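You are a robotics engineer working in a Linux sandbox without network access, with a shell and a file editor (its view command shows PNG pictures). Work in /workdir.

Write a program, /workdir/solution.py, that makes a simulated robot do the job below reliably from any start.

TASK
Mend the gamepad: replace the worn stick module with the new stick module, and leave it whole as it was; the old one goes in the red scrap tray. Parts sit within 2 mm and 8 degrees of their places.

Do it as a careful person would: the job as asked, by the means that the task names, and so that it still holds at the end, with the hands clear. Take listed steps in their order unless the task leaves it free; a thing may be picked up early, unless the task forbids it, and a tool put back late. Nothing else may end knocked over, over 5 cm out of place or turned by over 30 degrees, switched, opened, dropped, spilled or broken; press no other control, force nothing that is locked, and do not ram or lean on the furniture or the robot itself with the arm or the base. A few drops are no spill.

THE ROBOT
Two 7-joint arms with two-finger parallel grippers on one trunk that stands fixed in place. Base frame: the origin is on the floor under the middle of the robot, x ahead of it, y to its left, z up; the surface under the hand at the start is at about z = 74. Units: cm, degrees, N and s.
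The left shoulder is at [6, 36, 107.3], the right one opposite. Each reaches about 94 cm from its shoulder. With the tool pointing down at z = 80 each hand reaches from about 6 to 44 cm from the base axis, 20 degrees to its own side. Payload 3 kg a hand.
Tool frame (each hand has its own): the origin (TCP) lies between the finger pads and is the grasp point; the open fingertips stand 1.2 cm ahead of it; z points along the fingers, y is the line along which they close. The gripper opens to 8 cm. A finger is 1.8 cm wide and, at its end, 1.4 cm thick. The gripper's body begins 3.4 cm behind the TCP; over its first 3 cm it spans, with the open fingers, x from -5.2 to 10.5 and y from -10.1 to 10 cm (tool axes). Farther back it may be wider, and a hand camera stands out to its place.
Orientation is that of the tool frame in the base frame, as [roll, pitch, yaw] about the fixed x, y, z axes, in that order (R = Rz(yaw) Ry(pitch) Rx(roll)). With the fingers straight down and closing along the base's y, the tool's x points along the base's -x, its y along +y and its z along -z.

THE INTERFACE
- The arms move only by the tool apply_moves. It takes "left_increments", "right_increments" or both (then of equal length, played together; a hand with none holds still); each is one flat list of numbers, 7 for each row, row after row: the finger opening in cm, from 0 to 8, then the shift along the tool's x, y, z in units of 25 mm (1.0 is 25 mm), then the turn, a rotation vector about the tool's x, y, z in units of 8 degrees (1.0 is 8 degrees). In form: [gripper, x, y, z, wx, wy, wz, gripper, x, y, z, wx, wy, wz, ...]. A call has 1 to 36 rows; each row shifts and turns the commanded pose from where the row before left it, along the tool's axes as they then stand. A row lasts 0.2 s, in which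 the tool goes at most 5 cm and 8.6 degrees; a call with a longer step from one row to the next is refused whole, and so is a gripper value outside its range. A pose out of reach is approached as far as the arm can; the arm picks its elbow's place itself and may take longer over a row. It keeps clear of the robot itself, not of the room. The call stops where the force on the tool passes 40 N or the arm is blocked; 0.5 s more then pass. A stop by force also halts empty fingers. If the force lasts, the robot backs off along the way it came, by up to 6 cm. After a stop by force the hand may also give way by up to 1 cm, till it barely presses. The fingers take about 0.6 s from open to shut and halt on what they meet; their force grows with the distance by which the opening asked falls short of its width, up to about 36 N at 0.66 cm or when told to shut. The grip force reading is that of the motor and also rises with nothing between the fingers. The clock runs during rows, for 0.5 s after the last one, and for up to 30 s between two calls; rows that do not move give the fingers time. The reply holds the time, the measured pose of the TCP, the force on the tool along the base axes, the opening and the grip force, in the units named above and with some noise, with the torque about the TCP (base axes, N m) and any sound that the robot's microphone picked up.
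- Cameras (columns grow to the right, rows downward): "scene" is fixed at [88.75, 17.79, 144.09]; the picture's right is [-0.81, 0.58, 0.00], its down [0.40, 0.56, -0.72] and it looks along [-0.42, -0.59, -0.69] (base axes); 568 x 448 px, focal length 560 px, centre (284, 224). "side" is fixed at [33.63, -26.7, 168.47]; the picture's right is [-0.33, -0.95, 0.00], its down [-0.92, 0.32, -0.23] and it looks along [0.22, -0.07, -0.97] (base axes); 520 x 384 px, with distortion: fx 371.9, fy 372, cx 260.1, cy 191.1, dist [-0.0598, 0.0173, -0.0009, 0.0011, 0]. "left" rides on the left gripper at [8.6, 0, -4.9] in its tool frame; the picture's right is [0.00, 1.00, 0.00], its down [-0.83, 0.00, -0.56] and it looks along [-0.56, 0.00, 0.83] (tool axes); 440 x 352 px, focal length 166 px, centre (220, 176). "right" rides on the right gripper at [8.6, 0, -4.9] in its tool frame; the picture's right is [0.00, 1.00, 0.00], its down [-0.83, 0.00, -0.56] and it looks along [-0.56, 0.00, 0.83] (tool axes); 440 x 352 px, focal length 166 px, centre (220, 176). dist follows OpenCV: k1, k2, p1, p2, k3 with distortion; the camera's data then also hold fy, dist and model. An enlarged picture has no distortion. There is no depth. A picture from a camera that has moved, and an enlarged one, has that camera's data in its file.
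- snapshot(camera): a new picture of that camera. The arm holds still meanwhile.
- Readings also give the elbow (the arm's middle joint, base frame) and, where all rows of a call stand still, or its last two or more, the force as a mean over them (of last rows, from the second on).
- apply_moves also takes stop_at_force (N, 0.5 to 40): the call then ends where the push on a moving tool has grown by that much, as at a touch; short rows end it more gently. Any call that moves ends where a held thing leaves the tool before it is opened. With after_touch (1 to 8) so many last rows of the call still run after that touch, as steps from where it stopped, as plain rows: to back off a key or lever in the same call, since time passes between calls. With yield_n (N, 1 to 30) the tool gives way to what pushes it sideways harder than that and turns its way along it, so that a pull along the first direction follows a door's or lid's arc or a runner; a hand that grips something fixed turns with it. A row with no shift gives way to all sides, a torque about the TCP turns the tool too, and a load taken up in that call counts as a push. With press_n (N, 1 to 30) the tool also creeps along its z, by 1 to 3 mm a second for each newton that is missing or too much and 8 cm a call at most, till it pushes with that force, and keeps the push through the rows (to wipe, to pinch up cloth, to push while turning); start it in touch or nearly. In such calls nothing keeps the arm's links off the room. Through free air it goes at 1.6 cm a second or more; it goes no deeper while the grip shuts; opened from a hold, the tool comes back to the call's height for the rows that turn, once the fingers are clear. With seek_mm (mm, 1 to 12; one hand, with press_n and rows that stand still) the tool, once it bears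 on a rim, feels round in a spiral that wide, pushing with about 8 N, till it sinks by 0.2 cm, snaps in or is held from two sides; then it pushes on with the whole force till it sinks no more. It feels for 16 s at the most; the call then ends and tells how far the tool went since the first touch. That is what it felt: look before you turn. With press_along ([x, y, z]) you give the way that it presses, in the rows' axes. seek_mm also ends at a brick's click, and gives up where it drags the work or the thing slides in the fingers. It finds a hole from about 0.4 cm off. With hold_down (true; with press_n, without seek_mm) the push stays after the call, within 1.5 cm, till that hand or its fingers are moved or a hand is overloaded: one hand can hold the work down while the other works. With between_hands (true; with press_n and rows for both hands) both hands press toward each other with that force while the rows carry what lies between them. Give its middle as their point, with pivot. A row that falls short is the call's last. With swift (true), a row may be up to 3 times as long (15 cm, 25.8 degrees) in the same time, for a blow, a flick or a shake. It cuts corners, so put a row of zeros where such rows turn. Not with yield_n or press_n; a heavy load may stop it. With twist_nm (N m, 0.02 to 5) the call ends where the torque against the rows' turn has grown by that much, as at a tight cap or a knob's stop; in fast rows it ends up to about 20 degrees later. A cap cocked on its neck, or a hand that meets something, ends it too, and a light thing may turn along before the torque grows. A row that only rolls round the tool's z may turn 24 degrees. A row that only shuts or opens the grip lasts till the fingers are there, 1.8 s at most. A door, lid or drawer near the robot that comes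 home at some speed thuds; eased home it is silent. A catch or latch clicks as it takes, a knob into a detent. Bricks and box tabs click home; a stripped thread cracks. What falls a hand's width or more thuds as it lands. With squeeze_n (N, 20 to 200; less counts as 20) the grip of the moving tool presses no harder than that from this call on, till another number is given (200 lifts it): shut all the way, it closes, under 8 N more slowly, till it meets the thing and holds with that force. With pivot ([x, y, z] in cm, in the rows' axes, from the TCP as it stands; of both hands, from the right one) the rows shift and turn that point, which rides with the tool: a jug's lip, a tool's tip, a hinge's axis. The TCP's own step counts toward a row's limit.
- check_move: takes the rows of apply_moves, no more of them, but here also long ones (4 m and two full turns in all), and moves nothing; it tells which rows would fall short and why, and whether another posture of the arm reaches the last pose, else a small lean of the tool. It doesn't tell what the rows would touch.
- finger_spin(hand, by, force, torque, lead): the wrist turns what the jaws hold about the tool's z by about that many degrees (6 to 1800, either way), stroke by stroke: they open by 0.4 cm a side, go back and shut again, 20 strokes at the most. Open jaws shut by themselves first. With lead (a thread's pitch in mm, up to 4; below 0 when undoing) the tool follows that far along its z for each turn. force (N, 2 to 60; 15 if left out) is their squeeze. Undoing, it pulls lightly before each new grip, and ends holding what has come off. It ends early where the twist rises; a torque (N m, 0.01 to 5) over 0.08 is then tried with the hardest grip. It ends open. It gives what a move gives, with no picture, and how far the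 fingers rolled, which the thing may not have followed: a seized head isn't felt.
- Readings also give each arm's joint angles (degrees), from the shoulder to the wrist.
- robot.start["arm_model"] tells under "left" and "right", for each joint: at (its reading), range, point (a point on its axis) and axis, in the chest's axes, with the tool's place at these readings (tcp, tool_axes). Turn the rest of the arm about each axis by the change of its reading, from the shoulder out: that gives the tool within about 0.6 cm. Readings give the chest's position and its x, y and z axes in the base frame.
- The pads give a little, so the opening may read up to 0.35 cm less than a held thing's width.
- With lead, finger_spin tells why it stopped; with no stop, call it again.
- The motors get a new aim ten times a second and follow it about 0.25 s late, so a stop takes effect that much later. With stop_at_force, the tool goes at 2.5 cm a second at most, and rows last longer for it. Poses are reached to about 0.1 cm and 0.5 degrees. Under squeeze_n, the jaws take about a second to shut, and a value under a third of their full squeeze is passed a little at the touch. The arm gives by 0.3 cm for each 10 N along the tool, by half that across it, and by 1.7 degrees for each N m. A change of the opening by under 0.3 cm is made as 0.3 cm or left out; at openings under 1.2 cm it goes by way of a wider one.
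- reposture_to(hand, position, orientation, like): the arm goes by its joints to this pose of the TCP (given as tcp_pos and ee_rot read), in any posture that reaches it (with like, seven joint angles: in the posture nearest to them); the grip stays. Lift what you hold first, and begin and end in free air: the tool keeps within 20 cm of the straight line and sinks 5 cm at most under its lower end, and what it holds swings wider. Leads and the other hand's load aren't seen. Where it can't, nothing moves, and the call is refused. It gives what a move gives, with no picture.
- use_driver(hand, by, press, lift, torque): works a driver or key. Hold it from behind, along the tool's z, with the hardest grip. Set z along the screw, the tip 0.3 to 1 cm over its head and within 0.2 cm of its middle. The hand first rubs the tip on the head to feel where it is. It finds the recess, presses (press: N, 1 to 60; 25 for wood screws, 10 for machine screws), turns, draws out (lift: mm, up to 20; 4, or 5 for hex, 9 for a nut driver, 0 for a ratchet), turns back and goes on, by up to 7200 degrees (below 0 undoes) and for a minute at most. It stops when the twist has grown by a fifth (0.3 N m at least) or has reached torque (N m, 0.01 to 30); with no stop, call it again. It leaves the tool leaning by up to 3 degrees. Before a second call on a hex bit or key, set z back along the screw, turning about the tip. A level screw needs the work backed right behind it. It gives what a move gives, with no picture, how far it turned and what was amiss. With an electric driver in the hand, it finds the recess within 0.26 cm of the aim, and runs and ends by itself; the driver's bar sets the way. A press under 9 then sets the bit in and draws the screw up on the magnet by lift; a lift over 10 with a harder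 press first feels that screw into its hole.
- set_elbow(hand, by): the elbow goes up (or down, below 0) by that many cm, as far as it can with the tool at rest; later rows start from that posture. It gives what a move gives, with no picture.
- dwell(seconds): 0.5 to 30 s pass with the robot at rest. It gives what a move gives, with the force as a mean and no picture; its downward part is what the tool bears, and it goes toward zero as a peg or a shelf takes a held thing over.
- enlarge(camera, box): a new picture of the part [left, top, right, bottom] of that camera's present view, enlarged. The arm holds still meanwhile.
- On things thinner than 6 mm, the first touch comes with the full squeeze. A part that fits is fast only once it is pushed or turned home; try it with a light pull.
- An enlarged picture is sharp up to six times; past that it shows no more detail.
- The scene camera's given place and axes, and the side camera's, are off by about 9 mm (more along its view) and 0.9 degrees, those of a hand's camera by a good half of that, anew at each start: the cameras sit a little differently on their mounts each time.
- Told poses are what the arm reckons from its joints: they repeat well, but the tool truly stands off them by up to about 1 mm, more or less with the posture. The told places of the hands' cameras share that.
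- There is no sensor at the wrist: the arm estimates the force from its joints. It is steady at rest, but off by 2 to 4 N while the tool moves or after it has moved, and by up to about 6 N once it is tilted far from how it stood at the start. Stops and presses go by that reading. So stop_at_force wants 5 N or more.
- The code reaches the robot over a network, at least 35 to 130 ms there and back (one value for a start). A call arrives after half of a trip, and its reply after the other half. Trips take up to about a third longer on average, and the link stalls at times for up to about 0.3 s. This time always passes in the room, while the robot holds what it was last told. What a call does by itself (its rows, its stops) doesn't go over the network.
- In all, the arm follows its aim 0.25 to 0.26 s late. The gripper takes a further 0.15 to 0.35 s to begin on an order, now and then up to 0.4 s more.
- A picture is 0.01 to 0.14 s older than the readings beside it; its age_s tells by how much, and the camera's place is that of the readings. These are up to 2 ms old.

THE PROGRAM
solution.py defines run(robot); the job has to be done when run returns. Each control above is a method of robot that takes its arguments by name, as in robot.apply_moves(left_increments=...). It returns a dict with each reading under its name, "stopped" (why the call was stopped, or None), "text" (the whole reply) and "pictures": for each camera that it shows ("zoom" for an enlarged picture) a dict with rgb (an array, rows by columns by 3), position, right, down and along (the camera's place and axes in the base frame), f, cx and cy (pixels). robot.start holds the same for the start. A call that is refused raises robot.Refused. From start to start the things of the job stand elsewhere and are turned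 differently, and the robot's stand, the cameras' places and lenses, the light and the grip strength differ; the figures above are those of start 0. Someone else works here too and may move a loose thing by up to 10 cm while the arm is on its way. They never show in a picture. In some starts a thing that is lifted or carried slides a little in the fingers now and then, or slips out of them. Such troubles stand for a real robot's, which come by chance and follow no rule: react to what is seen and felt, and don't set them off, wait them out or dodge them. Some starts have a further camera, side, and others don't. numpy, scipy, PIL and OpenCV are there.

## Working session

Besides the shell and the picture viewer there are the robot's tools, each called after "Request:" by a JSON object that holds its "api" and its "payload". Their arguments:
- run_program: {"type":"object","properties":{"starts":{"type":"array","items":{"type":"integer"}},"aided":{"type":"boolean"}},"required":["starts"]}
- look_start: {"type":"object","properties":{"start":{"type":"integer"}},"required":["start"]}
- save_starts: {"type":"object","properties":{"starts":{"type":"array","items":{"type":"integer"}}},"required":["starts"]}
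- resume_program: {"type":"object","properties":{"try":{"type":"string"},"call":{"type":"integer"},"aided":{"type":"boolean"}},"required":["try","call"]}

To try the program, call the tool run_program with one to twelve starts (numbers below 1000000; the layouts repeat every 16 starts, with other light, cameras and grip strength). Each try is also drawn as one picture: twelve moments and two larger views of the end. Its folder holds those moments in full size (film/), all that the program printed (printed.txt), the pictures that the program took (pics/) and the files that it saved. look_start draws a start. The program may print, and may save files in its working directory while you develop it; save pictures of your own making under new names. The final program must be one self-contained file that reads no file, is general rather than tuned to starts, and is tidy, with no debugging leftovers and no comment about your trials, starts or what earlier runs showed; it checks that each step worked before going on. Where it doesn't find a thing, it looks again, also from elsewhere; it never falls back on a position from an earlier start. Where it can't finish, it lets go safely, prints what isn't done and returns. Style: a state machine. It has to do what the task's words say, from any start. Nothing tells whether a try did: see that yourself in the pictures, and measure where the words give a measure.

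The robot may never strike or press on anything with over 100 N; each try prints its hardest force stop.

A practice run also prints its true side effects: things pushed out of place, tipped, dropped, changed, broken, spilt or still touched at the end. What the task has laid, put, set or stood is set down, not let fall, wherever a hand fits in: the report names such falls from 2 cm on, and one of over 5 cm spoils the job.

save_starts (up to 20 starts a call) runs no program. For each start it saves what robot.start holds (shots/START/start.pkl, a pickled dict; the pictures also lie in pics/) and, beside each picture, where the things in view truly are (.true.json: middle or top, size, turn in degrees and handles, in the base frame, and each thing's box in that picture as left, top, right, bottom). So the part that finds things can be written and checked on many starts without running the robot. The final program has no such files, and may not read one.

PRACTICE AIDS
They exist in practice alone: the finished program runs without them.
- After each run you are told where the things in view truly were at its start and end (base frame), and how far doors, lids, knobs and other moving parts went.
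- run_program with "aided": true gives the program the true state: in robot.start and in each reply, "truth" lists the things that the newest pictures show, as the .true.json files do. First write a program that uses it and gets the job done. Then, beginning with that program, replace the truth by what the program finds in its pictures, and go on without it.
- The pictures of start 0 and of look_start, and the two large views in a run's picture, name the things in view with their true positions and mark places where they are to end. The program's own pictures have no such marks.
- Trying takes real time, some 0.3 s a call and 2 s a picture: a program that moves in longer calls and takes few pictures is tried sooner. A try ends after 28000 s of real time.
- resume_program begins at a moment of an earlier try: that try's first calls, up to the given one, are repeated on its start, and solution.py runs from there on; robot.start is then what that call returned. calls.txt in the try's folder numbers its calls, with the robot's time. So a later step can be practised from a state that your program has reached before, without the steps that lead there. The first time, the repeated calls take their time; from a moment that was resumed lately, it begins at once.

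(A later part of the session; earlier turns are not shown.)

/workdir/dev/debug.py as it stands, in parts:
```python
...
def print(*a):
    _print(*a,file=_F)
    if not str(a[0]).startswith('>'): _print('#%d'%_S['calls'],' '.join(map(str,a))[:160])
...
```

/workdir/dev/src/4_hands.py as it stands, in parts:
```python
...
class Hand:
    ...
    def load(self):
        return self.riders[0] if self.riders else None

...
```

```bash
cd /workdir; cat dev/src/5_bench.py
```

```text
# ------------------------------------------------------------------------------------------ bench

HOVER = 3.5
HIGH = 34.0
PICTURE = np.array([440.0, 352.0])
IN_HAND = (0.1, 0.05, 0.005, 0.5, 1.5, 1.0)
SLID = (0.5, 0.05, 0.5, 1.0, 8.0, 1.0)


def camera_at(x, y, z, yaw, lean):
    """The pose of the hand that puts its camera at this point."""
    return pose(x, y, z, yaw, lean) @ pose(*-CAMERA[:3, 3])


class Bench:
    """What is known of the table and the things on it, and the skills that work on them."""

    def __init__(self, robot):
        self.link = Link(robot)
        self.left, self.right = Hand(self.link, "left", -20.0), Hand(self.link, "right", 45.0)
        self.eye, self.room, self.table = Eye(), None, 74.0
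        self.things, self.grasp = [], None
        self.lens = robot.start["pictures"]["right"]

    def lying(self, besides=()):
        """The things that lie on the table by themselves."""
        return [thing for thing in self.things
                if thing.host is None and thing.seat is not None and thing not in besides]

    # Looking

    def view(self, picture):
        solids = self.right.solids()
        return View(self.eye, picture, self.right.pose, solids[:1] + solids[-4:])

    def wide_view(self):
        return self.view(self.link.call("snapshot", camera="right")["pictures"]["right"])

    def close_view(self, solids, margin):
        """An enlarged picture of the solids and a margin around them."""
        points = np.vstack([solid.points for solid in solids])
        whole = self.view(self.lens)
        pixels = whole.project(points)
        border = margin * whole.focal / whole.in_camera(points.mean(0))[2]
        low, high = np.clip([pixels.min(0) - border, pixels.max(0) + border], 0.0, PICTURE)
        size = PICTURE * np.clip(((high - low) / PICTURE).max(), 1 / 6, 0.99)
        corner = np.clip((low + high - size) / 2, 0.0, PICTURE - size)
        box = [*corner.tolist(), *(corner + size).tolist()]
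        return self.view(self.link.call("enlarge", camera="right", box=box)["pictures"]["zoom"])

    def in_the_way(self, thing):
        others = self.lying([thing]) + [load for load in self.right.riders if load is not thing]
        return [solid for other in others for solid in other.solids()]

    def measure(self, thing, view, reach=0.7):
        """Fits the thing to the view and, if it shows there, keeps its pose."""
        found, support = self.eye.fit(thing, [view], reach=reach, others=self.in_the_way(thing))
        if support["all"] > 0.55:
            thing.put(found)
            return support
        return {}

    def search_near(self, thing, view, radius):
        """Matches the thing's colours around its last place, then fits it."""
        before = thing.pose
        extent = max(np.hypot(*solid.points[:, :2].T).max() for solid in thing.solids(pose()))
        cell = 0.2 if extent > 3.0 else 0.1
        span = np.arange(-radius - extent - 2.0, radius + extent + 2.0, cell)
        xs, ys = before[0, 3] + span, before[1, 3] + span
        scores, yaws = self.eye.search(thing, [view], xs, ys, self.table)
        scores[np.hypot(span[:, None], span) > radius] = -1.0
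        self.propose(thing, scores, yaws, xs, ys)
        support = self.measure(thing, view)
        if not support:
            thing.put(before)
        return support

    def propose(self, thing, scores, yaws, xs, ys):
        """Puts the thing at the best score, turned as little as its symmetry allows."""
        row, column = np.unravel_index(np.argmax(scores), scores.shape)
        yaw = -90.0 if thing.seat is None else yaw_of(thing.pose)
        if thing.symmetry:
            yaw += (yaws[row, column] - yaw + thing.symmetry / 2) % thing.symmetry - thing.symmetry / 2
        thing.put(pose(xs[row], ys[column], self.table, yaw))

    def look(self, thing):
        """Measures a thing that lies near the hand; gives the view and the support of its parts."""
        view = self.close_view(thing.solids(), 1.2)
        support = self.measure(thing, view) or self.search_near(thing, view, 2.5)
        if not support:
            raise Trouble(f"the {thing.name} is not where it was")
        return view, support

    def find(self, thing, view):
        """Looks for the thing all over a wide view, and checks what it finds by enlarging it."""
        xs, ys = np.arange(self.room.edge - 3.0, 96.0, 1 / 3), np.arange(self.room.wall, 15.0, 1 / 3)
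        scores, yaws = self.eye.search(thing, [view], xs, ys, self.table)
        before = thing.pose
        distance = np.hypot(xs[:, None] - before[0, 3], ys - before[1, 3])
        if scores[distance < 0.7].max(initial=0.0) > max(0.3, scores[distance < 3.0].max(initial=0.0) - 0.03):
            return True
        for other in self.lying([thing]):
            if other.shape is thing.shape:
                scores[np.hypot(xs[:, None] - other.pose[0, 3], ys - other.pose[1, 3]) < 1.5] = -1.0
        scores -= 0.005 * distance
        for _ in range(3):
            self.propose(thing, scores, yaws, xs, ys)
            x, y = thing.pose[:2, 3]
            if self.search_near(thing, self.close_view(thing.solids(), 2.0), 2.0):
                return True
            thing.put(before)
            scores[np.hypot(xs[:, None] - x, ys - y) < 3.0] = -1.0
        return False

    def look_over(self):
        """Looks from above, and from other sides if need be, until every thing is accounted for."""
        missing = self.lying()
        x, y, z = self.room.edge + 26.0, self.room.wall + 30.0, self.table + 42.0
        for vantage in ((x, y + 5.0, z, 90, -25), (x + 6.0, y, z, 0, -25), (x - 4.0, y + 12.0, z, 30, -20)):
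            self.right.set_opening(8.0)
            self.travel(self.right, camera_at(*vantage))
            view = self.wide_view()
            missing = [thing for thing in missing if not self.find(thing, view)]
            if not missing:
                return
        raise Trouble(f"the {missing[0].name} is nowhere to be seen")

    def holds(self):
        return abs(self.right.width - self.grasp.width) < 0.35

    def check_load(self):
        """Measures how the load sits in the fingers."""
        hand, load = self.right, self.right.load
        if not self.holds():
            raise Trouble(f"the {load.name} is no longer in the fingers")
        view = self.close_view(load.solids(), 0.8)
        found, support = self.eye.fit(load, [view], SLID, hand.pose, reach=0.6)
        if apart(found, load.pose) < 0.17:
            found, support = self.eye.fit(load, [view], IN_HAND, hand.pose, reach=0.3)
        if support["all"] < 0.5:
            raise Trouble(f"the {load.name} has shifted in the fingers")
        load.put(inverse(hand.pose) @ found, hand)

    # Moving

    def clearance(self, cloud, poses, besides=()):
        """How near the cloud comes, at these poses, to the room and to the loose things."""
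        points = np.vstack([apply(matrix, cloud) for matrix in poses])
        low = points[points[:, 2] < self.table + 8.0]
        gaps = [solid.distance(low).min(initial=9.0)
                for thing in self.lying(besides) for solid in thing.solids()]
        return np.array([self.room.clearance(points).min(), min(gaps, default=9.0)])

    def travel(self, hand, goal):
        """Goes up as far as the way demands, across, and down to the goal."""
        start, cloud = hand.pose, hand.cloud()
        wanted = np.array([1.5, 0.6 if hand.load else 1.0])
        lowest = max(start[2, 3], goal[2, 3])
        routes = []
        for lift in (0.0, 0.5, 1.0, 2.0, 3.0, 4.5, 7.0, 12.0, 20.0, 30.0):
            top = min(lowest + lift, max(lowest, self.table + HIGH))
            first, last = raised(start, top - start[2, 3]), raised(goal, top - goal[2, 3])
            wanted[0] = min(1.5, self.clearance(cloud, [first, last])[0] - 0.2)
            middle = np.array([self.room.edge + 22.0, self.room.wall + 27.0, top])
            for stops in ((), (last[:3, 3],), (first[:3, 3],), (middle,)):
                turns = [np.c_[matrix[:, :3], [*stop, 1.0]] for stop in stops for matrix in (first, last)]
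                corners = [first, *turns, last]
                poses = [matrix for leg in zip(corners, corners[1:]) for matrix in hand.path(*leg, 1.0, 5.0)]
                spare = (self.clearance(cloud, poses) - wanted).min()
                routes.append((spare, corners))
                if spare >= 0.0:
                    break
            if spare >= 0.0:
                break
        spare, corners = max(routes, key=lambda route: route[0])
        options = {} if spare >= 0.0 else {"stop_at_force": GUARD}
        for corner in [*corners, goal]:
            if apart(hand.pose, corner) > 0.25 or np.linalg.norm(turn_between(hand.pose, corner)) > 1.0:
                hand.move(corner, 2.0 if hand.load else 3.5, **options)

    def spare_room(self, thing, grasp, place):
        """The clearance that is left over when the right hand has the thing, at that place."""
        at = place @ grasp.at
        if not self.right.reaches(at):
            return -9.0
        cloud = underside(hand_solids(grasp.opening))
        return (self.clearance(cloud, [at, raised(at, HOVER)], [thing.carrier]) - [1.0, 0.4]).min()

    def best_grasp(self, thing, places):
        """The first grasp with room to spare at all the places, or else the roomiest one."""
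        spares = []
        for grasp in thing.grasps:
            spares.append(min(self.spare_room(thing, grasp, place) for place in places))
            if spares[-1] > 0.0:
                break
        if max(spares) < -1.0:
            raise Trouble(f"the hand has no room at the {thing.name}")
        return thing.grasps[int(np.argmax(spares))]

    def spots(self, thing, yaws, margin, gap):
        """Places on bare wood for the thing, a gap away from the others; the nearest come first."""
        outline = np.vstack([solid.points[:32:2] for solid in thing.shape if solid.low < 1.0])
        grid = np.array(list(itertools.product(GRID_X[::3], GRID_Y[::3], [self.table + 0.5])))
        grid = grid[self.room.bare_around(grid) > margin]
        others = [solid.placed(other.pose) for other in self.lying([thing])
                  for solid in other.shape if solid.low < 1.0]
        found = []
        for yaw in yaws:
            points = (grid[:, None] + apply(pose(yaw=yaw), outline) * [1, 1, 0]).reshape(-1, 3)
            spare = self.room.bare_around(points) - margin
            for solid in others:
                spare = np.minimum(spare, solid.distance(points) - gap)
            found += [pose(x, y, self.table, yaw)
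                      for x, y, _ in grid[spare.reshape(len(grid), -1).min(1) > 0.0]]
        now = thing.pose
        return sorted(found, key=lambda spot: apart(spot, now) + 0.08 * abs(wrapped(yaw_of(spot) - yaw_of(now))))

    # Handling

    def approach(self, thing, grasp):
        """Brings the open hand over the thing and measures it from there."""
        self.right.set_opening(grasp.opening)
        self.travel(self.right, raised(thing.pose @ grasp.at, HOVER))
        return self.look(thing.carrier)

    def grip(self, thing, grasp):
        hand, at = self.right, thing.pose @ grasp.at
        hand.move(raised(at, HOVER - 0.7), 1.0)
        hand.settle(raised(at, HOVER - 0.7))
        hand.move(at, 0.4, stop_at_force=GUARD)
        self.grasp = grasp
        hand.set_opening(0.0)
        if not self.holds():
            raise Trouble(f"the fingers did not close on the {thing.name}")

    def take(self, thing):
        thing.put(inverse(self.right.pose) @ thing.pose, self.right)

    def let_go(self):
        hand = self.right
        hand.set_opening(self.grasp.opening - 0.3)
        hand.move(raised(hand.pose, HOVER), 1.0)

    def set_down(self, place):
        """Carries the load to the place, lowers it until it stands and lets go."""
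        hand, load = self.right, self.right.load
        at = place @ inverse(load.seat)
        self.travel(hand, raised(at, max(0.8, hand.pose[2, 3] - at[2, 3])))
        hand.move(raised(at, 0.7), 0.4, stop_at_force=GUARD)
        hand.touch(raised(at, -0.1))
        rest = load.pose
        load.put(pose(*rest[:2, 3], place[2, 3], yaw_of(rest)))
        self.let_go()
```

```bash
cd /workdir; cat dev/src/6_job.py; cat dev/debug.py; cat dev/ed.py
```

```text
# -------------------------------------------------------------------------------------------- job

SURVEY = ((34.0, -34.0, 116.0, 0, -15), (60.0, -36.0, 114.0, 0, -25), (52.0, -10.0, 114.0, -20, -25))
LEFT_REST = pose(30.0, 30.0, 108.0, -60.0)
HOLD_FORCE = 15.0
MOST_TROUBLES = 4


def way_to_hold(pad, turn):
    """The poses by which the open left hand comes to rest one finger on the pad's left handle."""
    handle = pad @ pose(-6.1, -6.1, 3.6, turn)
    return [handle @ pose(0.2 - back, -4.7, up, lean=27.0)
            for back, up in ((12.0, 14.0), (3.0, 5.0), (0.0, 1.0), (0.0, 0.0))]


class Job(Bench):
    """The state machine. Each state returns the next one; a Trouble leads to recover."""

    def __init__(self, robot):
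        super().__init__(robot)
        self.pad = make_pad()
        self.holder, self.tray = Thing("holder", HOLDER, 90), Thing("scrap tray", TRAY, 180)
        self.caps = [make_cap("right cap", STICKS[0]), make_cap("left cap", STICKS[1])]
        self.covers = [*self.caps, make_disc(), make_plate()]
        self.modules = [make_module("old module", stick) for stick in STICKS]
        self.new, self.worn = make_module("new module", STICKS[0]), None
        for part in self.covers + self.modules:
            part.seat_on(self.pad)
        self.new.put(pose(z=0.6), self.holder, 0.4)
        self.things = [self.pad, self.holder, self.tray, self.new, *self.covers, *self.modules]
        self.survey_views = []
        self.pad_origin, self.part = None, None
        self.way_back = []

    def run(self):
        state, troubles = self.clear_hands, 0
        while state is not None:
            try:
                state = state()
            except Trouble as trouble:
                troubles += 1
                print(f"{state.__name__}: {trouble}")
                if state == self.give_up:
                    break
                state = self.recover if troubles < MOST_TROUBLES else self.give_up
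        for item in self.undone():
            print("not done:", item)

    def undone(self):
        items = [] if self.worn and self.worn.host is self.tray else ["the worn module is not in the tray"]
        return items + [f"the {part.name} is not on the pad"
                        for part in (self.new, *self.covers) if part.host is not self.pad]

    # Getting to know the place

    def clear_hands(self):
        x, y, _ = self.left.pose[:3, 3]
        self.left.move(pose(min(x, 45.0), y + 3.0, 110.0))
        self.left.move(LEFT_REST)
        self.left.set_opening(8.0)
        self.right.move(pose(38.0, -33.0, 107.0))
        self.right.set_opening(8.0)
        return self.survey

    def survey(self):
        self.survey_views = []
        for vantage in SURVEY:
            self.right.move(camera_at(*vantage))
            self.survey_views.append(self.wide_view())
        self.map_table()
        return self.feel_table

    def map_table(self):
        self.eye.learn_wood(self.survey_views, self.table)
        xs, ys = np.arange(20.0, 95.0, 1 / 3), np.arange(-70.0, 15.0, 1 / 3)
        for thing in (self.pad, self.holder, self.tray):
            scores, yaws = self.eye.search(thing, self.survey_views, xs, ys, self.table)
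            if scores.max() < 0.15:
                raise Trouble(f"the {thing.name} does not show")
            self.propose(thing, scores, yaws, xs, ys)
        self.room = Room(self.survey_views, self.lying(), self.table)

    def feel_table(self):
        hand, probe = self.right, Thing("probe", DISC, 0)
        probe.put(pose(self.room.edge + 18.0, self.room.wall + 26.0, self.table))
        tip = Grasp(pose(z=FINGERTIP), 0.0)
        spot = next((spot for spot in self.spots(probe, (0,), 4.0, 4.0)
                     if self.spare_room(probe, tip, spot) > 0.5), None)
        if spot is None:
            raise Trouble("there is no bare spot on the table")
        hand.set_opening(0.0)
        self.travel(hand, raised(spot, FINGERTIP + 5.0))
        felt = hand.slide(raised(spot, FINGERTIP + 0.6), 0.3, stop_at_force=GUARD)
        if not felt and not hand.touch(raised(spot, FINGERTIP - 4.0), 0.07):
            raise Trouble("the table was not felt")
        self.table = hand.pose[2, 3] - FINGERTIP
        hand.move(raised(hand.pose, 4.0))
        self.map_table()
        return self.calibrate

    def calibrate(self):
        """Finds the camera's place on its mount from views of the pad, first far and then near."""
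        hand, views = self.right, []
        hand.set_opening(8.0)
        cloud = hand.cloud()
        for height, yaw in ((30.0, 0), (30.0, 70), (24.0, 140), (15.0, 110), (12.0, 70), (15.0, 10)):
            above = [pose(*self.pad.pose[:2, 3], self.table + height + lift, yaw) @ pose(ahead)
                     for lift in (0.0, 5.0, 10.0) for ahead in (4.0, 0.0, 8.0, -4.0)]
            vantage = next((at for at in above if hand.reaches(at, 1.0)
                            and self.clearance(cloud, [at])[0] > 3.0), None)
            if vantage is None:
                continue
            self.travel(hand, vantage)
            views.append(self.close_view(self.pad.solids(), 2.5 if len(views) < 2 else 1.2))
            self.pad.put(self.eye.fit(self.pad, views, reach=1.2, calibrate=True)[0])
        if len(views) < 4 or not all(self.eye.fit(self.pad, [view], (0, 0, 0, 0, 0, 0.01), reach=0.1)[1]
                                     .get(self.covers[-1], 0.0) > 0.8 for view in views):
            self.eye.mount = np.zeros(6)
            raise Trouble("the views of the pad do not agree")
        self.pad_origin = self.pad.pose
        self.map_table()
        self.pad.put(self.pad_origin)
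        return self.choose

    # Deciding

    def choose(self):
        self.look_over()
        pad = self.pad
        if self.worn is None or self.worn.host is pad:
            self.part = next((part for part in self.covers if part.host is pad), self.worn)
            if self.part is None:
                return self.tell_worn
            return self.take_off if self.workable(pad.pose, 0.0) else self.move_pad
        if self.worn.host is not self.tray:
            self.part = self.worn
            return self.take_up
        self.part = next((part for part in (self.new, *self.covers[::-1]) if part.host is not pad), None)
        if self.part is not None:
            return self.take_up if self.workable(pad.pose, 0.0) else self.move_pad
        if apart(pad.pose, self.pad_origin) > 2.0 or abs(turn_between(pad.pose, self.pad_origin)[2]) > 10.0:
            return self.return_pad
        return self.inspect

    def workable(self, place, spare):
        """Whether the hands have room for all that is still to be done, with the pad in this place."""
        pad, old = self.pad, [self.worn] if self.worn else self.modules
        to_pull = [part for part in self.covers + old if part.host is pad] if old[0].host is pad else []
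        for part in to_pull:
            if self.spare_room(pad, part.off_grasp, place @ part.home) < spare / 2:
                return False
            if part.tight:
                way = way_to_hold(place, part.hold_turn)
                gaps = self.clearance(underside(hand_solids(8.0)), way, [pad]) - [1.0, 0.4]
                if not (-128.0 < yaw_of(place) < -82.0 and place[0, 3] > 42.0 + spare
                        and self.left.reaches(way[-1], 2.0 + spare) and gaps.min() > spare / 2):
                    return False
        return all(self.spare_room(pad, part.grasps[0], place @ part.home) > spare / 2
                   for part in self.covers)

    # Moving the pad

    def move_pad(self):
        yaw = np.clip(yaw_of(self.pad.pose), -120.0, -92.0)
        for spare, gap in ((2.0, 3.5), (1.0, 1.5)):
            for place in self.spots(self.pad, {yaw, -92.0, -106.0, -120.0}, 1.5, gap):
                if self.workable(place, spare):
                    self.carry_pad(place)
                    return self.choose
        raise Trouble("there is no place where both hands get at the pad")

    def return_pad(self):
        self.carry_pad(self.pad_origin)
        return self.choose

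    def carry_pad(self, place):
        grasp = self.best_grasp(self.pad, [self.pad.pose, place])
        self.approach(self.pad, grasp)
        self.grip(self.pad, grasp)
        self.take(self.pad)
        self.right.move(raised(self.right.pose, 0.8), 0.3)
        self.set_down(place)
        self.look(self.pad)

    # Taking apart

    def tell_worn(self):
        """The worn module is the one that is not green like the new one."""
        view, _ = self.approach(self.pad, self.pad.grasps[0])
        green, rim = view.votes()["green"], cylinder("green", 0.9, 1.4, 1.4).points[:32]
        rim[:, :2] *= 0.88 / np.abs(rim[:, :2]).max(1, keepdims=True)
        shares = [ndimage.map_coordinates(green, view.project(apply(part.pose, rim)).T[::-1], order=1).mean()
                  for part in self.modules]
        if np.ptp(shares) < 0.5:
            raise Trouble("the two modules look alike")
        self.worn = self.modules[int(np.argmin(shares))]
        self.worn.name, self.worn.shape = "worn module", module("brown")
        self.new.home = self.worn.home
        return self.choose

    def hold_pad(self, turn):
        hand = self.left
        far, near, over, hold = way_to_hold(self.pad.pose, turn)
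        self.way_back = [near, far, LEFT_REST]
        hand.move(far)
        hand.move(near, 2.0)
        hand.move(over, 0.4, stop_at_force=GUARD)
        if not hand.touch(raised(hold, -0.9), 0.1):
            raise Trouble("the left hand found no handle")
        hand.press(HOLD_FORCE, 6, hold_down=True)

    def release_pad(self):
        if self.way_back:
            self.left.move(raised(self.left.pose, 1.0), 0.4)
        while self.way_back:
            self.left.move(self.way_back.pop(0))

    def take_off(self):
        hand, part = self.right, self.part
        self.approach(part, part.off_grasp)
        self.link.sounds = ""
        self.grip(part, part.off_grasp)
        if part.tight:
            self.hold_pad(part.hold_turn)
        gripped = hand.pose
        hand.slide(raised(gripped, 0.9 if part.tight else 0.35), 0.1)
        if "pop" not in self.link.sounds:
            hand.touch(gripped)
            part.tight = True
            raise Trouble(f"the {part.name} did not come off")
        part.put(inverse(gripped) @ part.pose, hand)
        self.release_pad()
        hand.move(raised(gripped, part.entry + 0.8), 0.25)
        return self.scrap if part is self.worn else self.park

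    def park(self):
        """Sets the load down on a free spot from which it can be taken for fitting."""
        hand, load = self.right, self.right.load
        self.check_load()
        seat, yaws = load.seat, [wrapped(yaw_of(self.pad.pose) + turn) for turn in (0, -45, -90, 45)]
        for margin, gap, keep_workable in ((3.5, 3.5, True), (1.5, 2.6, True), (1.5, 2.6, False)):
            for spot in self.spots(load, yaws, margin, gap):
                if all(self.spare_room(load, grasp, spot) > 0.3 and hand.reaches(spot @ grasp.at, 3.0)
                       for grasp in (self.grasp, load.grasps[0])):
                    load.put(spot)
                    suits = not keep_workable or self.workable(self.pad.pose, 0.0)
                    load.put(seat, hand)
                    if suits:
                        self.set_down(spot)
                        self.look(load)
                        return self.choose
        raise Trouble(f"there is no free spot for the {load.name}")

    def scrap(self):
        hand, worn = self.right, self.worn

        def inside(turn):
            return pose(*self.tray.pose[:2, 3], self.table + 0.4, yaw_of(worn.pose) + turn)

        turn = max(ANY_TURN, key=lambda turn: min(
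            self.clearance(hand.cloud(), [raised(inside(turn) @ inverse(worn.seat), 2.0)])[0], 2.5)
            - abs(turn) / 360 + 9 * hand.reaches(inside(turn) @ inverse(worn.seat)))
        self.travel(hand, raised(inside(turn) @ inverse(worn.seat), 3.0))
        self.look(self.tray)
        if not self.holds():
            raise Trouble("the worn module is no longer in the fingers")
        self.set_down(inside(0))
        worn.put(inverse(self.tray.pose) @ worn.pose, self.tray)
        return self.choose

    # Putting together

    def take_up(self):
        hand, part = self.right, self.part
        grasp = self.best_grasp(part, [part.pose])
        self.approach(part, grasp)
        self.grip(part, grasp)
        self.take(part)
        hand.move(raised(hand.pose, 1.2), 0.3)
        if part is self.worn:
            return self.scrap
        return self.fit if grasp is part.grasps[0] else self.park

    def fit(self):
        hand, pad, part = self.right, self.pad, self.part

        def seated(rise):
            return raised(pad.pose @ part.home @ inverse(part.seat), rise)

        above = part.entry + 0.8
        if part.shape is PLATE:
            peeks = [seated(above) @ pose(*offset) for offset in ((8.0, 0.0), (0.0, 7.0), (0.0, -7.0))]
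            self.travel(hand, max(peeks, key=lambda peek: min(self.clearance(hand.cloud(), [peek])[0], 1.5)))
        else:
            self.travel(hand, seated(above))
        self.look(pad)
        self.travel(hand, seated(above))
        self.check_load()
        hand.move(seated(part.entry + 0.4), 0.5)
        hand.settle(seated(part.entry + 0.4))
        self.link.sounds = ""
        hand.touch(seated(-0.05))
        if hand.pose[2, 3] > seated(0.35)[2, 3]:
            hand.press(8.0, 3, seek_mm=3.0)
        if hand.pose[2, 3] > seated(0.35)[2, 3]:
            raise Trouble(f"the {part.name} did not find its seat")
        for force in (18.0, 30.0):
            if "snap" not in self.link.sounds:
                hand.press(force, 8)
        if "snap" not in self.link.sounds:
            raise Trouble(f"the {part.name} did not snap in")
        part.seat_on(pad)
        self.let_go()
        self.look(pad)
        return self.choose

    # Ending

    def inspect(self):
        return None

    def recover(self):
        hand, load = self.right, self.right.load
        self.release_pad()
        if self.pad_origin is None:
            hand.move(raised(hand.pose, max(0.0, self.table + 25.0 - hand.pose[2, 3])))
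            return self.clear_hands
        if load and self.holds():
            hand.move(raised(hand.pose, 2.0), 0.3)
            return self.scrap if load is self.worn else self.park
        if load:
            load.put(pose(*load.pose[:2, 3], self.table, yaw_of(load.pose)))
        if hand.opening == 0.0:
            hand.set_opening(self.grasp.opening)
        hand.move(raised(hand.pose, HOVER), 1.0)
        return self.choose

    def give_up(self):
        return None


def run(robot):
    Job(robot).run()


# ---- debug tail
import time as _t
np.set_printoptions(precision=2,suppress=True,linewidth=220)
_S=dict(n=0,job=None,elbow=99,truth=None,calls=0)
def _p(T): return '(%.2f %.2f %.2f y%.1f t%.1f)'%(*T[:3,3],yaw_of(T),np.degrees(np.arccos(min(1,T[2,2]))))
_F=open('log.txt','w',buffering=1); _print=print
def _log(*a): _print('  ',*a,file=_F)
def print(*a):
    _print(*a,file=_F)
    if not str(a[0]).startswith('>'): _print('#%d'%_S['calls'],' '.join(map(str,a))[:160])
_TN={'gamepad':('gamepad shell',(0,-2.0)),'faceplate':('faceplate',(0,0)),'holder':('pink parts',(0,0)),'scrap tray':('red scrap',(0,0)),'right cap':('thumb cap',(0,0)),'left cap':('thumb cap',(0,0)),'direction disc':('direction',(0,0)),'new module':('stick module',(0,0)),'worn module':('worn stick',(0,0))}
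def _true(thing,T):
    if not _S['truth']: return ''
    n,o=_TN[thing.name]; mid={'faceplate':.62,'direction disc':.44}.get(thing.name,1.4 if 'module' in thing.name else .85)
    p=apply(T,[*o,mid]); c=[t for t in _S['truth'] if t['name'].startswith(n) and t.get('centre')]
    if not c: return 'T-'
    t=min(c,key=lambda t:np.linalg.norm(np.array(t['centre'])-p)); e=np.array(t['centre'])-p
    return 'T%s y%s t%s'%(e.round(1)[:3 if isinstance(thing.host,Hand) else 2],t.get('yaw'),t.get('tilt'))
_call=Link.call
def _call2(self,control,**k):
    r=_call(self,control,**k); j=_S['job']; _S['calls']+=1
    if r.get('truth'): _S['truth']=r['truth']
    if j and j.room is not None: _S['elbow']=min(_S['elbow'],self.readings['right_elbow'][1]-j.room.wall)
    if control=='apply_moves':
        side='left' if 'left_increments' in k else 'right'
        h=[l for l in r['text'].split('\n') if not l.startswith(('left_','right_','chest','clock','left j','right j','stops so'))]
        if VERBOSE>1 or ((h or 'press_n' in k) and VERBOSE):
            _log('#%d'%_S['calls'],side[0],r[side+'_tcp_pos'],r[side+'_ee_rot'],'F',r[side+'_force'],'w',r[side+'_width'],{a:b for a,b in k.items() if a in('press_n','seek_mm')},' | '.join(h).replace('the force on the tool changed by as much as was asked','TOUCH').split('; the commanded')[0][:230])
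    return r
Link.call=_call2
_fit=Eye.fit
def _fit2(self,thing,views,*a,**k):
    T0=thing.pose; T,sup=_fit(self,thing,views,*a,**k)
    if k.get('reach')==0.1: return T,sup
    _S['n']+=1; v=views[-1]; im=cv2.resize(np.clip(v.rgb*1.25,0,255).astype('u1'),None,fx=2,fy=2,interpolation=cv2.INTER_CUBIC)
    try:
        P,N,C,O=v.outline(thing.solids(T),k.get('others',())); sp=v.project(P); sc=v.focal/v.in_camera(P)[:,2]
        sh,cl=v.edges(sp,N,C,max(2.5,0.09*sc.mean()))
        for p,a,b in zip(sp,np.abs(sh/sc),cl): cv2.circle(im,(int(round(2*p[0]+.5)),int(round(2*p[1]+.5))),1,(255,0,0) if b<=0.4 else (255,255,0) if a>0.07 else (0,255,0),-1)
    except Exception as e: pass
    cv2.imwrite('f%03d_%s.jpg'%(_S['n'],thing.name.replace(' ','_')),im[...,::-1])
    d=inverse(T0)@T
    if VERBOSE: _log('f%d'%_S['n'],'HAND' if isinstance(thing.host,Hand) else 'fit',thing.name,_p(T),'d',d[:3,3],turn_between(T0,T).round(1),' '.join('%s %.2f'%(getattr(o,'name',o)[:5],s) for o,s in sup.items()),_true(thing,T),self.mount if k.get('calibrate') else '')
    return T,sup
Eye.fit=_fit2
def _wrap(name):
    f=getattr(Job,name)
    def g(self):
        _S['job']=self
        if name not in('survey','feel_table'): _save(self,name)
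        if name!='choose' or VERBOSE: print('>',name,self.part.name if self.part else '','#%d'%_S['calls'],'t%.0f'%self.link.readings['clock'],'elb %.0f'%_S['elbow'])
        return f(self)
    g.__name__=name; setattr(Job,name,g)
for _n in 'survey feel_table calibrate choose move_pad return_pad tell_worn take_off park scrap take_up fit inspect recover give_up'.split(): _wrap(_n)

import pickle as _pk, sys as _sys, types as _ty, os as _os
_CONST=dict(SHELL=SHELL,PLATE=PLATE,DISC=DISC,CAP=CAP,HOLDER=HOLDER,TRAY=TRAY)
_G=globals()
def _reg():
    m=_ty.ModuleType(Job.__module__); m.__dict__.update(_G); _sys.modules[Job.__module__]=m
def _save(job,name):
    if not CKPT: return
    class P(_pk.Pickler):
        def persistent_id(s,o):
            if o is job.link.robot: return 'robot'
            if o is job.survey_views and name!='calibrate': return 'empty'
            if o is job.link.readings: return 'readings'
            for k,v in _CONST.items():
                if o is v: return k
    _reg()
    import gzip
    with gzip.open('ck_%03d.pkl'%_S['calls'],'wb',compresslevel=1) as f: P(f).dump((job,name,_S['n']))
def _load(robot,path):
    class U(_pk.Unpickler):
        def persistent_load(s,k): return robot if k=='robot' else [] if k=='empty' else dict(robot.start) if k=='readings' else _CONST[k]
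    _reg(); import gzip
    job,name,_S['n']=U(gzip.open(path,'rb')).load(); _S['calls']=int(path[-7:-4]); _S['job']=job
    return job,name
def truth(job,*names):
    r=job.link.call('snapshot',camera='scene')
    for t in r.get('truth',[]):
        if any(n in t['name'] for n in names): print('     T',t['name'],t.get('centre'),t.get('yaw'),t.get('tilt'),t.get('foot_top_z'))
def run(robot):
    if RESUME:
        job,name=_load(robot,RESUME)
        if 'experiment' in _G: return experiment(job)
        job.clear_hands=getattr(job,name); job.run()
    else: Job(robot).run()
    _print('end; elbow gap %.0f; cpu %.0f'%(_S['elbow'],_t.process_time()))
M='dev/src/1_models.py'; V='dev/src/2_vision.py'; R='dev/src/3_room.py'; H='dev/src/4_hands.py'; B='dev/src/5_bench.py'; J='dev/src/6_job.py'; D='dev/debug.py'
def sub(f,old,new):
    s=open(f).read(); assert s.count(old)==1,(f,old,s.count(old)); open(f,'w').write(s.replace(old,new))
def between(f,a,b,new):
    s=open(f).read(); i=s.index(a); j=s.index(b,i) if b else len(s); open(f,'w').write(s[:i]+new+s[j:])
```

```bash
cd /workdir; ls runs | tail -12; nproc; cat runs/034_start2/log.txt | cut -c1-220 | tail -60; cat dev/t6.py
```

```text
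028_start0
029_start0
030_start0
031_start0
032_start0
033_start0
034_start1
034_start2
034_start3
034_start4
034_start5
034_start6
2
   #106 r [54.27, -12.64, 110.71] [-179.9, -24.9, -90.0] F [-0.4, 1.0, 0.3] w 7.99 {} hardest press of base, trunk or arm so far: 46 N
   #107 r [54.2, -12.78, 108.19] [-179.9, -25.0, -90.0] F [-1.0, 1.9, 0.6] w 7.99 {} hardest press of base, trunk or arm so far: 46 N
> take_off direction disc #108 t179 elb 10
   #109 r [54.21, -12.78, 108.09] [-180.0, -25.1, -90.0] F [-1.2, 1.9, 0.6] w 4.0 {} hardest press of base, trunk or arm so far: 46 N
   #110 r [57.74, -28.63, 108.12] [-180.0, 21.2, -49.9] F [-1.7, 1.0, -0.2] w 4.0 {} hardest press of base, trunk or arm so far: 46 N
   #111 r [57.71, -28.81, 82.36] [179.9, 21.2, -50.1] F [0.0, 0.8, 0.4] w 4.0 {} hardest press of base, trunk or arm so far: 46 N
   f16 fit gamepad (56.96 -33.53 74.05 y-91.5 t0.0) d [ 0.04 -0.01  0.  ] [0.  0.  0.4] direc 0.95 facep 1.00 gamep 0.54 all 0.95 T[0.  0.1] y-92.0 t0 
   #113 r [57.7, -28.76, 81.64] [179.7, 20.7, -49.7] F [-0.8, 0.6, 0.7] w 4.0 {} hardest press of base, trunk or arm so far: 46 N
   #114 r [57.69, -28.78, 81.63] [-179.6, 21.0, -49.4] F [-0.9, 0.2, 1.1] w 4.0 {} hardest press of base, trunk or arm so far: 46 N
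   #115 r [57.7, -28.72, 81.6] [179.9, 21.1, -49.6] F [-0.8, 1.4, 1.6] w 4.0 {} hardest press of base, trunk or arm so far: 46 N
   #116 r [57.69, -28.74, 81.61] [179.9, 21.1, -49.6] F [-1.0, 1.3, 1.2] w 4.0 {} hardest press of base, trunk or arm so far: 46 N
   #117 r [57.72, -28.71, 78.85] [179.9, 21.1, -49.6] F [-0.6, 1.2, 0.8] w 4.0 {} hardest press of base, trunk or arm so far: 46 N
   #118 r [57.73, -28.71, 78.84] [-180.0, 21.1, -49.6] F [-0.5, 1.3, 0.8] w 2.27 {} hardest press of base, trunk or arm so far: 46 N
   #119 l [40.82, -19.63, 91.52] [180.0, 26.5, 121.4] F [-2.0, 0.5, 0.3] w 7.99 {} hardest press of base, trunk or arm so far: 46 N
   #120 l [45.58, -27.37, 82.77] [-179.9, 27.3, 121.4] F [-0.4, -1.2, -0.5] w 7.99 {} hardest press of base, trunk or arm so far: 46 N
   #121 l [47.12, -29.99, 78.65] [-179.9, 27.3, 121.4] F [-1.8, 0.0, 0.9] w 7.99 {} hardest press of base, trunk or arm so far: 46 N
   #122 l [47.09, -29.86, 77.5] [179.3, 27.0, 121.4] F [-0.6, -2.0, 1.8] w 7.99 {} hardest press of base, trunk or arm so far: 46 N | stopped in row 17 (left hand): TOUCH
   #123 l [47.07, -29.92, 77.43] [178.8, 27.2, 121.7] F [-5.2, 5.1, 14.7] w 7.99 {'press_n': 15.0} hardest press of base, trunk or arm so far: 46 N
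   #124 r [57.68, -28.72, 79.68] [179.9, 21.1, -49.6] F [-1.0, 0.8, -0.4] w 2.27 {} heard: pop | hardest press of base, trunk or arm so far: 46 N
   #125 l [47.06, -29.9, 77.56] [179.8, 26.9, 121.4] F [-0.6, -1.3, -0.5] w 7.99 {} hardest press of base, trunk or arm so far: 46 N
   #126 l [47.17, -29.91, 78.49] [178.8, 27.0, 122.0] F [0.2, -0.4, -0.1] w 7.99 {} hardest press of base, trunk or arm so far: 46 N
   #127 l [45.49, -27.35, 82.57] [179.8, 27.3, 121.1] F [-2.0, -2.4, -0.4] w 7.99 {} hardest press of base, trunk or arm so far: 46 N
   #128 l [40.85, -19.66, 91.77] [-179.7, 27.3, 121.8] F [-0.6, -2.5, -1.2] w 7.99 {} hardest press of base, trunk or arm so far: 46 N
   #129 l [30.12, 29.96, 108.3] [179.7, -0.1, 120.0] F [-0.8, -2.5, 0.0] w 7.99 {} hardest press of base, trunk or arm so far: 46 N
   #130 l [30.01, 30.0, 108.0] [-179.8, -0.4, 120.1] F [-0.6, -1.0, 0.8] w 7.99 {} hardest press of base, trunk or arm so far: 46 N
   #131 r [57.74, -28.73, 80.22] [179.9, 21.1, -49.6] F [-0.6, 1.6, -1.0] w 2.27 {} hardest press of base, trunk or arm so far: 46 N
> park direction disc #131 t223 elb 10
   f17 HAND direction disc (57.84 -28.90 78.36 y-90.4 t15.6) d [ 0.15  0.12 -0.28] [ 10.4 -11.6   0. ] direc 0.74 all 0.74 T[-0.1  0.1  0.2] y-92.0 t0 
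   #133 r [57.74, -28.74, 80.73] [179.9, 21.1, -49.6] F [-0.6, 0.9, -0.6] w 2.27 {} hardest press of base, trunk or arm so far: 46 N
   #134 r [43.72, -26.22, 80.74] [179.9, 21.1, -49.6] F [-0.5, 0.3, -0.5] w 2.27 {} hardest press of base, trunk or arm so far: 46 N
   #135 r [43.72, -26.19, 80.76] [-179.8, 37.0, -49.7] F [-0.7, -0.6, 0.5] w 2.27 {} hardest press of base, trunk or arm so far: 46 N
   #136 r [43.72, -26.18, 80.13] [180.0, 36.5, -49.4] F [-1.5, 0.0, 0.6] w 2.27 {} hardest press of base, trunk or arm so far: 46 N
   #137 r [43.73, -26.29, 76.58] [-179.9, 36.5, -49.8] F [-1.0, 0.7, -0.2] w 2.27 {} hardest press of base, trunk or arm so far: 46 N
   #138 r [43.81, -26.17, 75.89] [-180.0, 36.5, -49.4] F [-2.5, 0.2, 3.1] w 2.27 {} hardest press of base, trunk or arm so far: 46 N
   #139 r [43.81, -26.13, 75.8] [179.9, 36.5, -49.4] F [-1.1, 0.5, -0.1] w 3.67 {} hardest press of base, trunk or arm so far: 46 N
   #140 r [43.76, -26.19, 79.27] [179.9, 36.5, -49.4] F [-1.3, 0.3, -0.5] w 3.67 {} hardest press of base, trunk or arm so far: 46 N
   f18 fit direction disc (43.75 -26.11 74.05 y-91.3 t0.0) d [0.15 0.17 0.  ] [ 0.  0. -0.] direc 0.95 all 0.95 T[-0.   0.1] y-92.0 t0 
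> choose direction disc #141 t237 elb 10
   #142 r [43.76, -26.19, 79.28] [179.9, 36.5, -49.4] F [-1.5, 0.2, -0.2] w 7.99 {} hardest press of base, trunk or arm so far: 46 N
   #143 r [43.85, -26.33, 108.11] [-179.9, 36.6, -49.5] F [-2.1, 0.2, -1.4] w 7.99 {} hardest press of base, trunk or arm so far: 46 N
   #144 r [54.2, -12.7, 108.1] [179.8, -25.0, -89.9] F [-0.7, 2.0, 1.1] w 7.99 {} hardest press of base, trunk or arm so far: 46 N
> take_off faceplate #145 t245 elb 10
   #146 r [54.18, -12.67, 108.05] [179.8, -25.0, -89.9] F [-0.5, 2.9, 0.0] w 7.0 {} hardest press of base, trunk or arm so far: 46 N
   #147 r [56.91, -35.75, 108.03] [-179.7, 0.0, -91.3] F [-0.3, 1.9, 0.5] w 7.0 {} hardest press of base, trunk or arm so far: 46 N
   #148 r [56.8, -35.74, 81.16] [179.9, 0.1, -91.6] F [0.0, 0.9, 0.3] w 7.0 {} hardest press of base, trunk or arm so far: 46 N
   f19 fit gamepad (56.80 -33.57 74.05 y-91.7 t0.0) d [ 0.05 -0.16  0.  ] [ 0.   0.  -0.2] facep 1.00 gamep 0.56 all 0.91 T[0.1 0. ] y-92.0 t0 
   #150 r [56.75, -35.77, 80.48] [179.9, 0.1, -91.6] F [-0.5, 1.4, -0.4] w 7.0 {} hardest press of base, trunk or arm so far: 46 N
   #151 r [56.76, -35.77, 77.67] [179.9, 0.1, -91.6] F [-0.1, 1.5, 0.7] w 7.0 {} hardest press of base, trunk or arm so far: 46 N
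   #152 r [56.73, -35.77, 77.68] [180.0, -0.1, -91.9] F [-0.4, 1.0, 0.3] w 5.35 {} hardest press of base, trunk or arm so far: 46 N
   #153 l [44.84, -16.08, 91.67] [-180.0, 27.0, 96.0] F [-1.1, 0.2, 0.2] w 7.99 {} hardest press of base, trunk or arm so far: 46 N
   #154 l [45.47, -22.01, 85.69] [179.9, 27.1, 96.0] F [-0.3, -0.5, 1.0] w 7.99 {} left hand out of reach, approached as far as the arm can: row 5 (row 5: the arm would meet the other arm; short by 0.7 cm and 0.0 degrees
   #155 l [45.54, -22.09, 85.71] [179.9, 27.2, 96.0] F [-0.7, -1.1, 0.4] w 7.99 {} left hand out of reach, approached as far as the arm can: row 1 (row 1: the arm would meet the other arm; short by 1.3 cm and 0.0 degrees
   #156 l [45.54, -22.09, 85.71] [179.9, 27.2, 96.0] F [-0.7, -1.1, 0.4] w 7.99 {} left hand out of reach, approached as far as the arm can: row 1 (row 1: the arm would meet the other arm; short by 1.4 cm and 0.0 degrees
take_off: the left hand fell short
> give_up faceplate #156 t264 elb 10
not done: the worn module is not in the tray
not done: the new module is not on the pad
not done: the right cap is not on the pad
not done: the left cap is not on the pad
not done: the direction disc is not on the pad
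import sys; sys.path.insert(0,'dev')
from t5 import *
LO={w:np.vstack([surf(s) for s in model(w)]) for w in (0,4,8)}
def d2(P,L,R,w):
    P=apply(inverse(R)@L,P); return min(s.distance(P).min() for s in model(w))
C={'disc40':(-4.8,.6,4.8,2.3,40,20),'disc45':(-4.8,.6,4.8,2.3,45,20),'disc45/25':(-4.8,.6,4.9,2.3,45,25),'capL15':(-1.9,-.9,5.2,1.8,15,20),'capR':(1.9,-.9,5.0,1.8,15,0),'capR15':(1.9,-.9,5.0,1.8,15,20),'stickL':(-1.9,-.9,4.85,.6,40,20),'stickL0':(-1.9,-.9,4.6,.6,40,0),'stickR':(1.9,-.9,4.6,.6,40,0),'modL20':(-1.9,-.9,3.8,1.9,0,20),'modR':(1.9,-.9,3.55,1.9,0,0),
 'pl.5/0':(.5,0,3.6,5.4,0,0),'pl.5/20':(.5,0,3.85,5.4,0,20),'pl1.5/0':(1.5,0,3.6,5.4,0,0),'pl1.5/12':(1.5,0,3.75,5.4,0,12),'pl3/0':(3,0,3.6,5.4,0,0)}
AL=(-10,0,10,20,30,35,40,50)
for lean in (25,28):
 print('lean',lean,AL)
 for name,(u,v,z,w,a,rl) in C.items():
  print('%10s'%name,' '.join('%4.1f'%min(d2(LO[8],pose(-6.15,-6.3,3.5,al)@pose(.3,-4.7,0,lean=lean),pose(u,v,z+h,180+a,rl),w) for h in (0,0.8)) for al in AL))
```

```bash
cd /workdir; ls runs/033_start0 | head -30; cat runs/033_start0/log.txt | cut -c1-200 | head -130; python - <<'E'
import pickle,json
s=pickle.load(open('shots/0/start.pkl','rb'))
print(s['arm_model']['right'])
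print(s['arm_model']['left'])
E
```

```text
calls.txt
ck_015.pkl
ck_033.pkl
ck_036.pkl
ck_050.pkl
ck_057.pkl
ck_061.pkl
ck_071.pkl
ck_078.pkl
ck_082.pkl
ck_106.pkl
ck_114.pkl
ck_118.pkl
ck_142.pkl
ck_149.pkl
ck_153.pkl
ck_157.pkl
ck_160.pkl
ck_184.pkl
ck_193.pkl
ck_197.pkl
ck_210.pkl
ck_226.pkl
ck_230.pkl
ck_243.pkl
ck_259.pkl
ck_263.pkl
ck_271.pkl
ck_287.pkl
ck_291.pkl
{'at': [-14.08, -43.21, 2.4, 158.97, 1.83, 64.23, -13.14], 'range': [[-164.0, 164.0], [-99.0, 99.0], [-164.0, 164.0], [6.0, 174.0], [-164.0, 164.0], [-33.0, 179.0], [-209.0, 119.0]], 'point': [[6.0, -36.0, 0.0], [6.0, -36.0, 0.0], [-14.98, -30.74, 23.03], [-9.07, -31.86, 28.68], [28.16, -40.28, 19.4], [28.16, -40.28, 19.4], [36.72, -42.27, 8.7]], 'axis': [[0.0, 0.0, 1.0], [0.2433, 0.9699, 0.0], [-0.664, 0.1666, 0.7289], [0.2136, 0.9765, -0.0286], [0.877, -0.2045, -0.4348], [0.2272, 0.9739, 0.0001], [-0.0001, 0.0001, -1.0]], 'slides': [False, False, False, False, False, False, False], 'tcp': [36.72, -42.27, -1.3], 'tool_axes': [[-1.0, -0.0002, 0.0001], [-0.0002, 1.0, 0.0001], [-0.0001, 0.0001, -1.0]]}
{'at': [39.67, 10.3, 4.87, 113.49, -1.03, 56.23, 45.1], 'range': [[-164.0, 164.0], [-99.0, 99.0], [-164.0, 164.0], [6.0, 174.0], [-164.0, 164.0], [-33.0, 179.0], [-209.0, 119.0]], 'point': [[6.0, 36.0, 0.0], [6.0, 36.0, 0.0], [10.35, 32.39, 31.09], [16.13, 26.69, 29.62], [42.03, 0.96, 15.14], [42.03, 0.96, 15.14], [48.25, -5.27, 4.44]], 'axis': [[0.0, 0.0, -1.0], [0.6384, 0.7697, 0.0], [-0.1377, 0.1142, -0.9839], [0.7004, 0.7136, -0.0152], [-0.5874, 0.5884, 0.5557], [0.7076, 0.7066, -0.0002], [0.0, 0.0003, 1.0]], 'slides': [False, False, False, False, False, False, False], 'tcp': [48.25, -5.28, -5.56], 'tool_axes': [[-1.0, -0.001, 0.0], [-0.001, 1.0, -0.0003], [0.0, -0.0003, -1.0]]}cat: runs/033_start0/log.txt: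 No such file or directory
```

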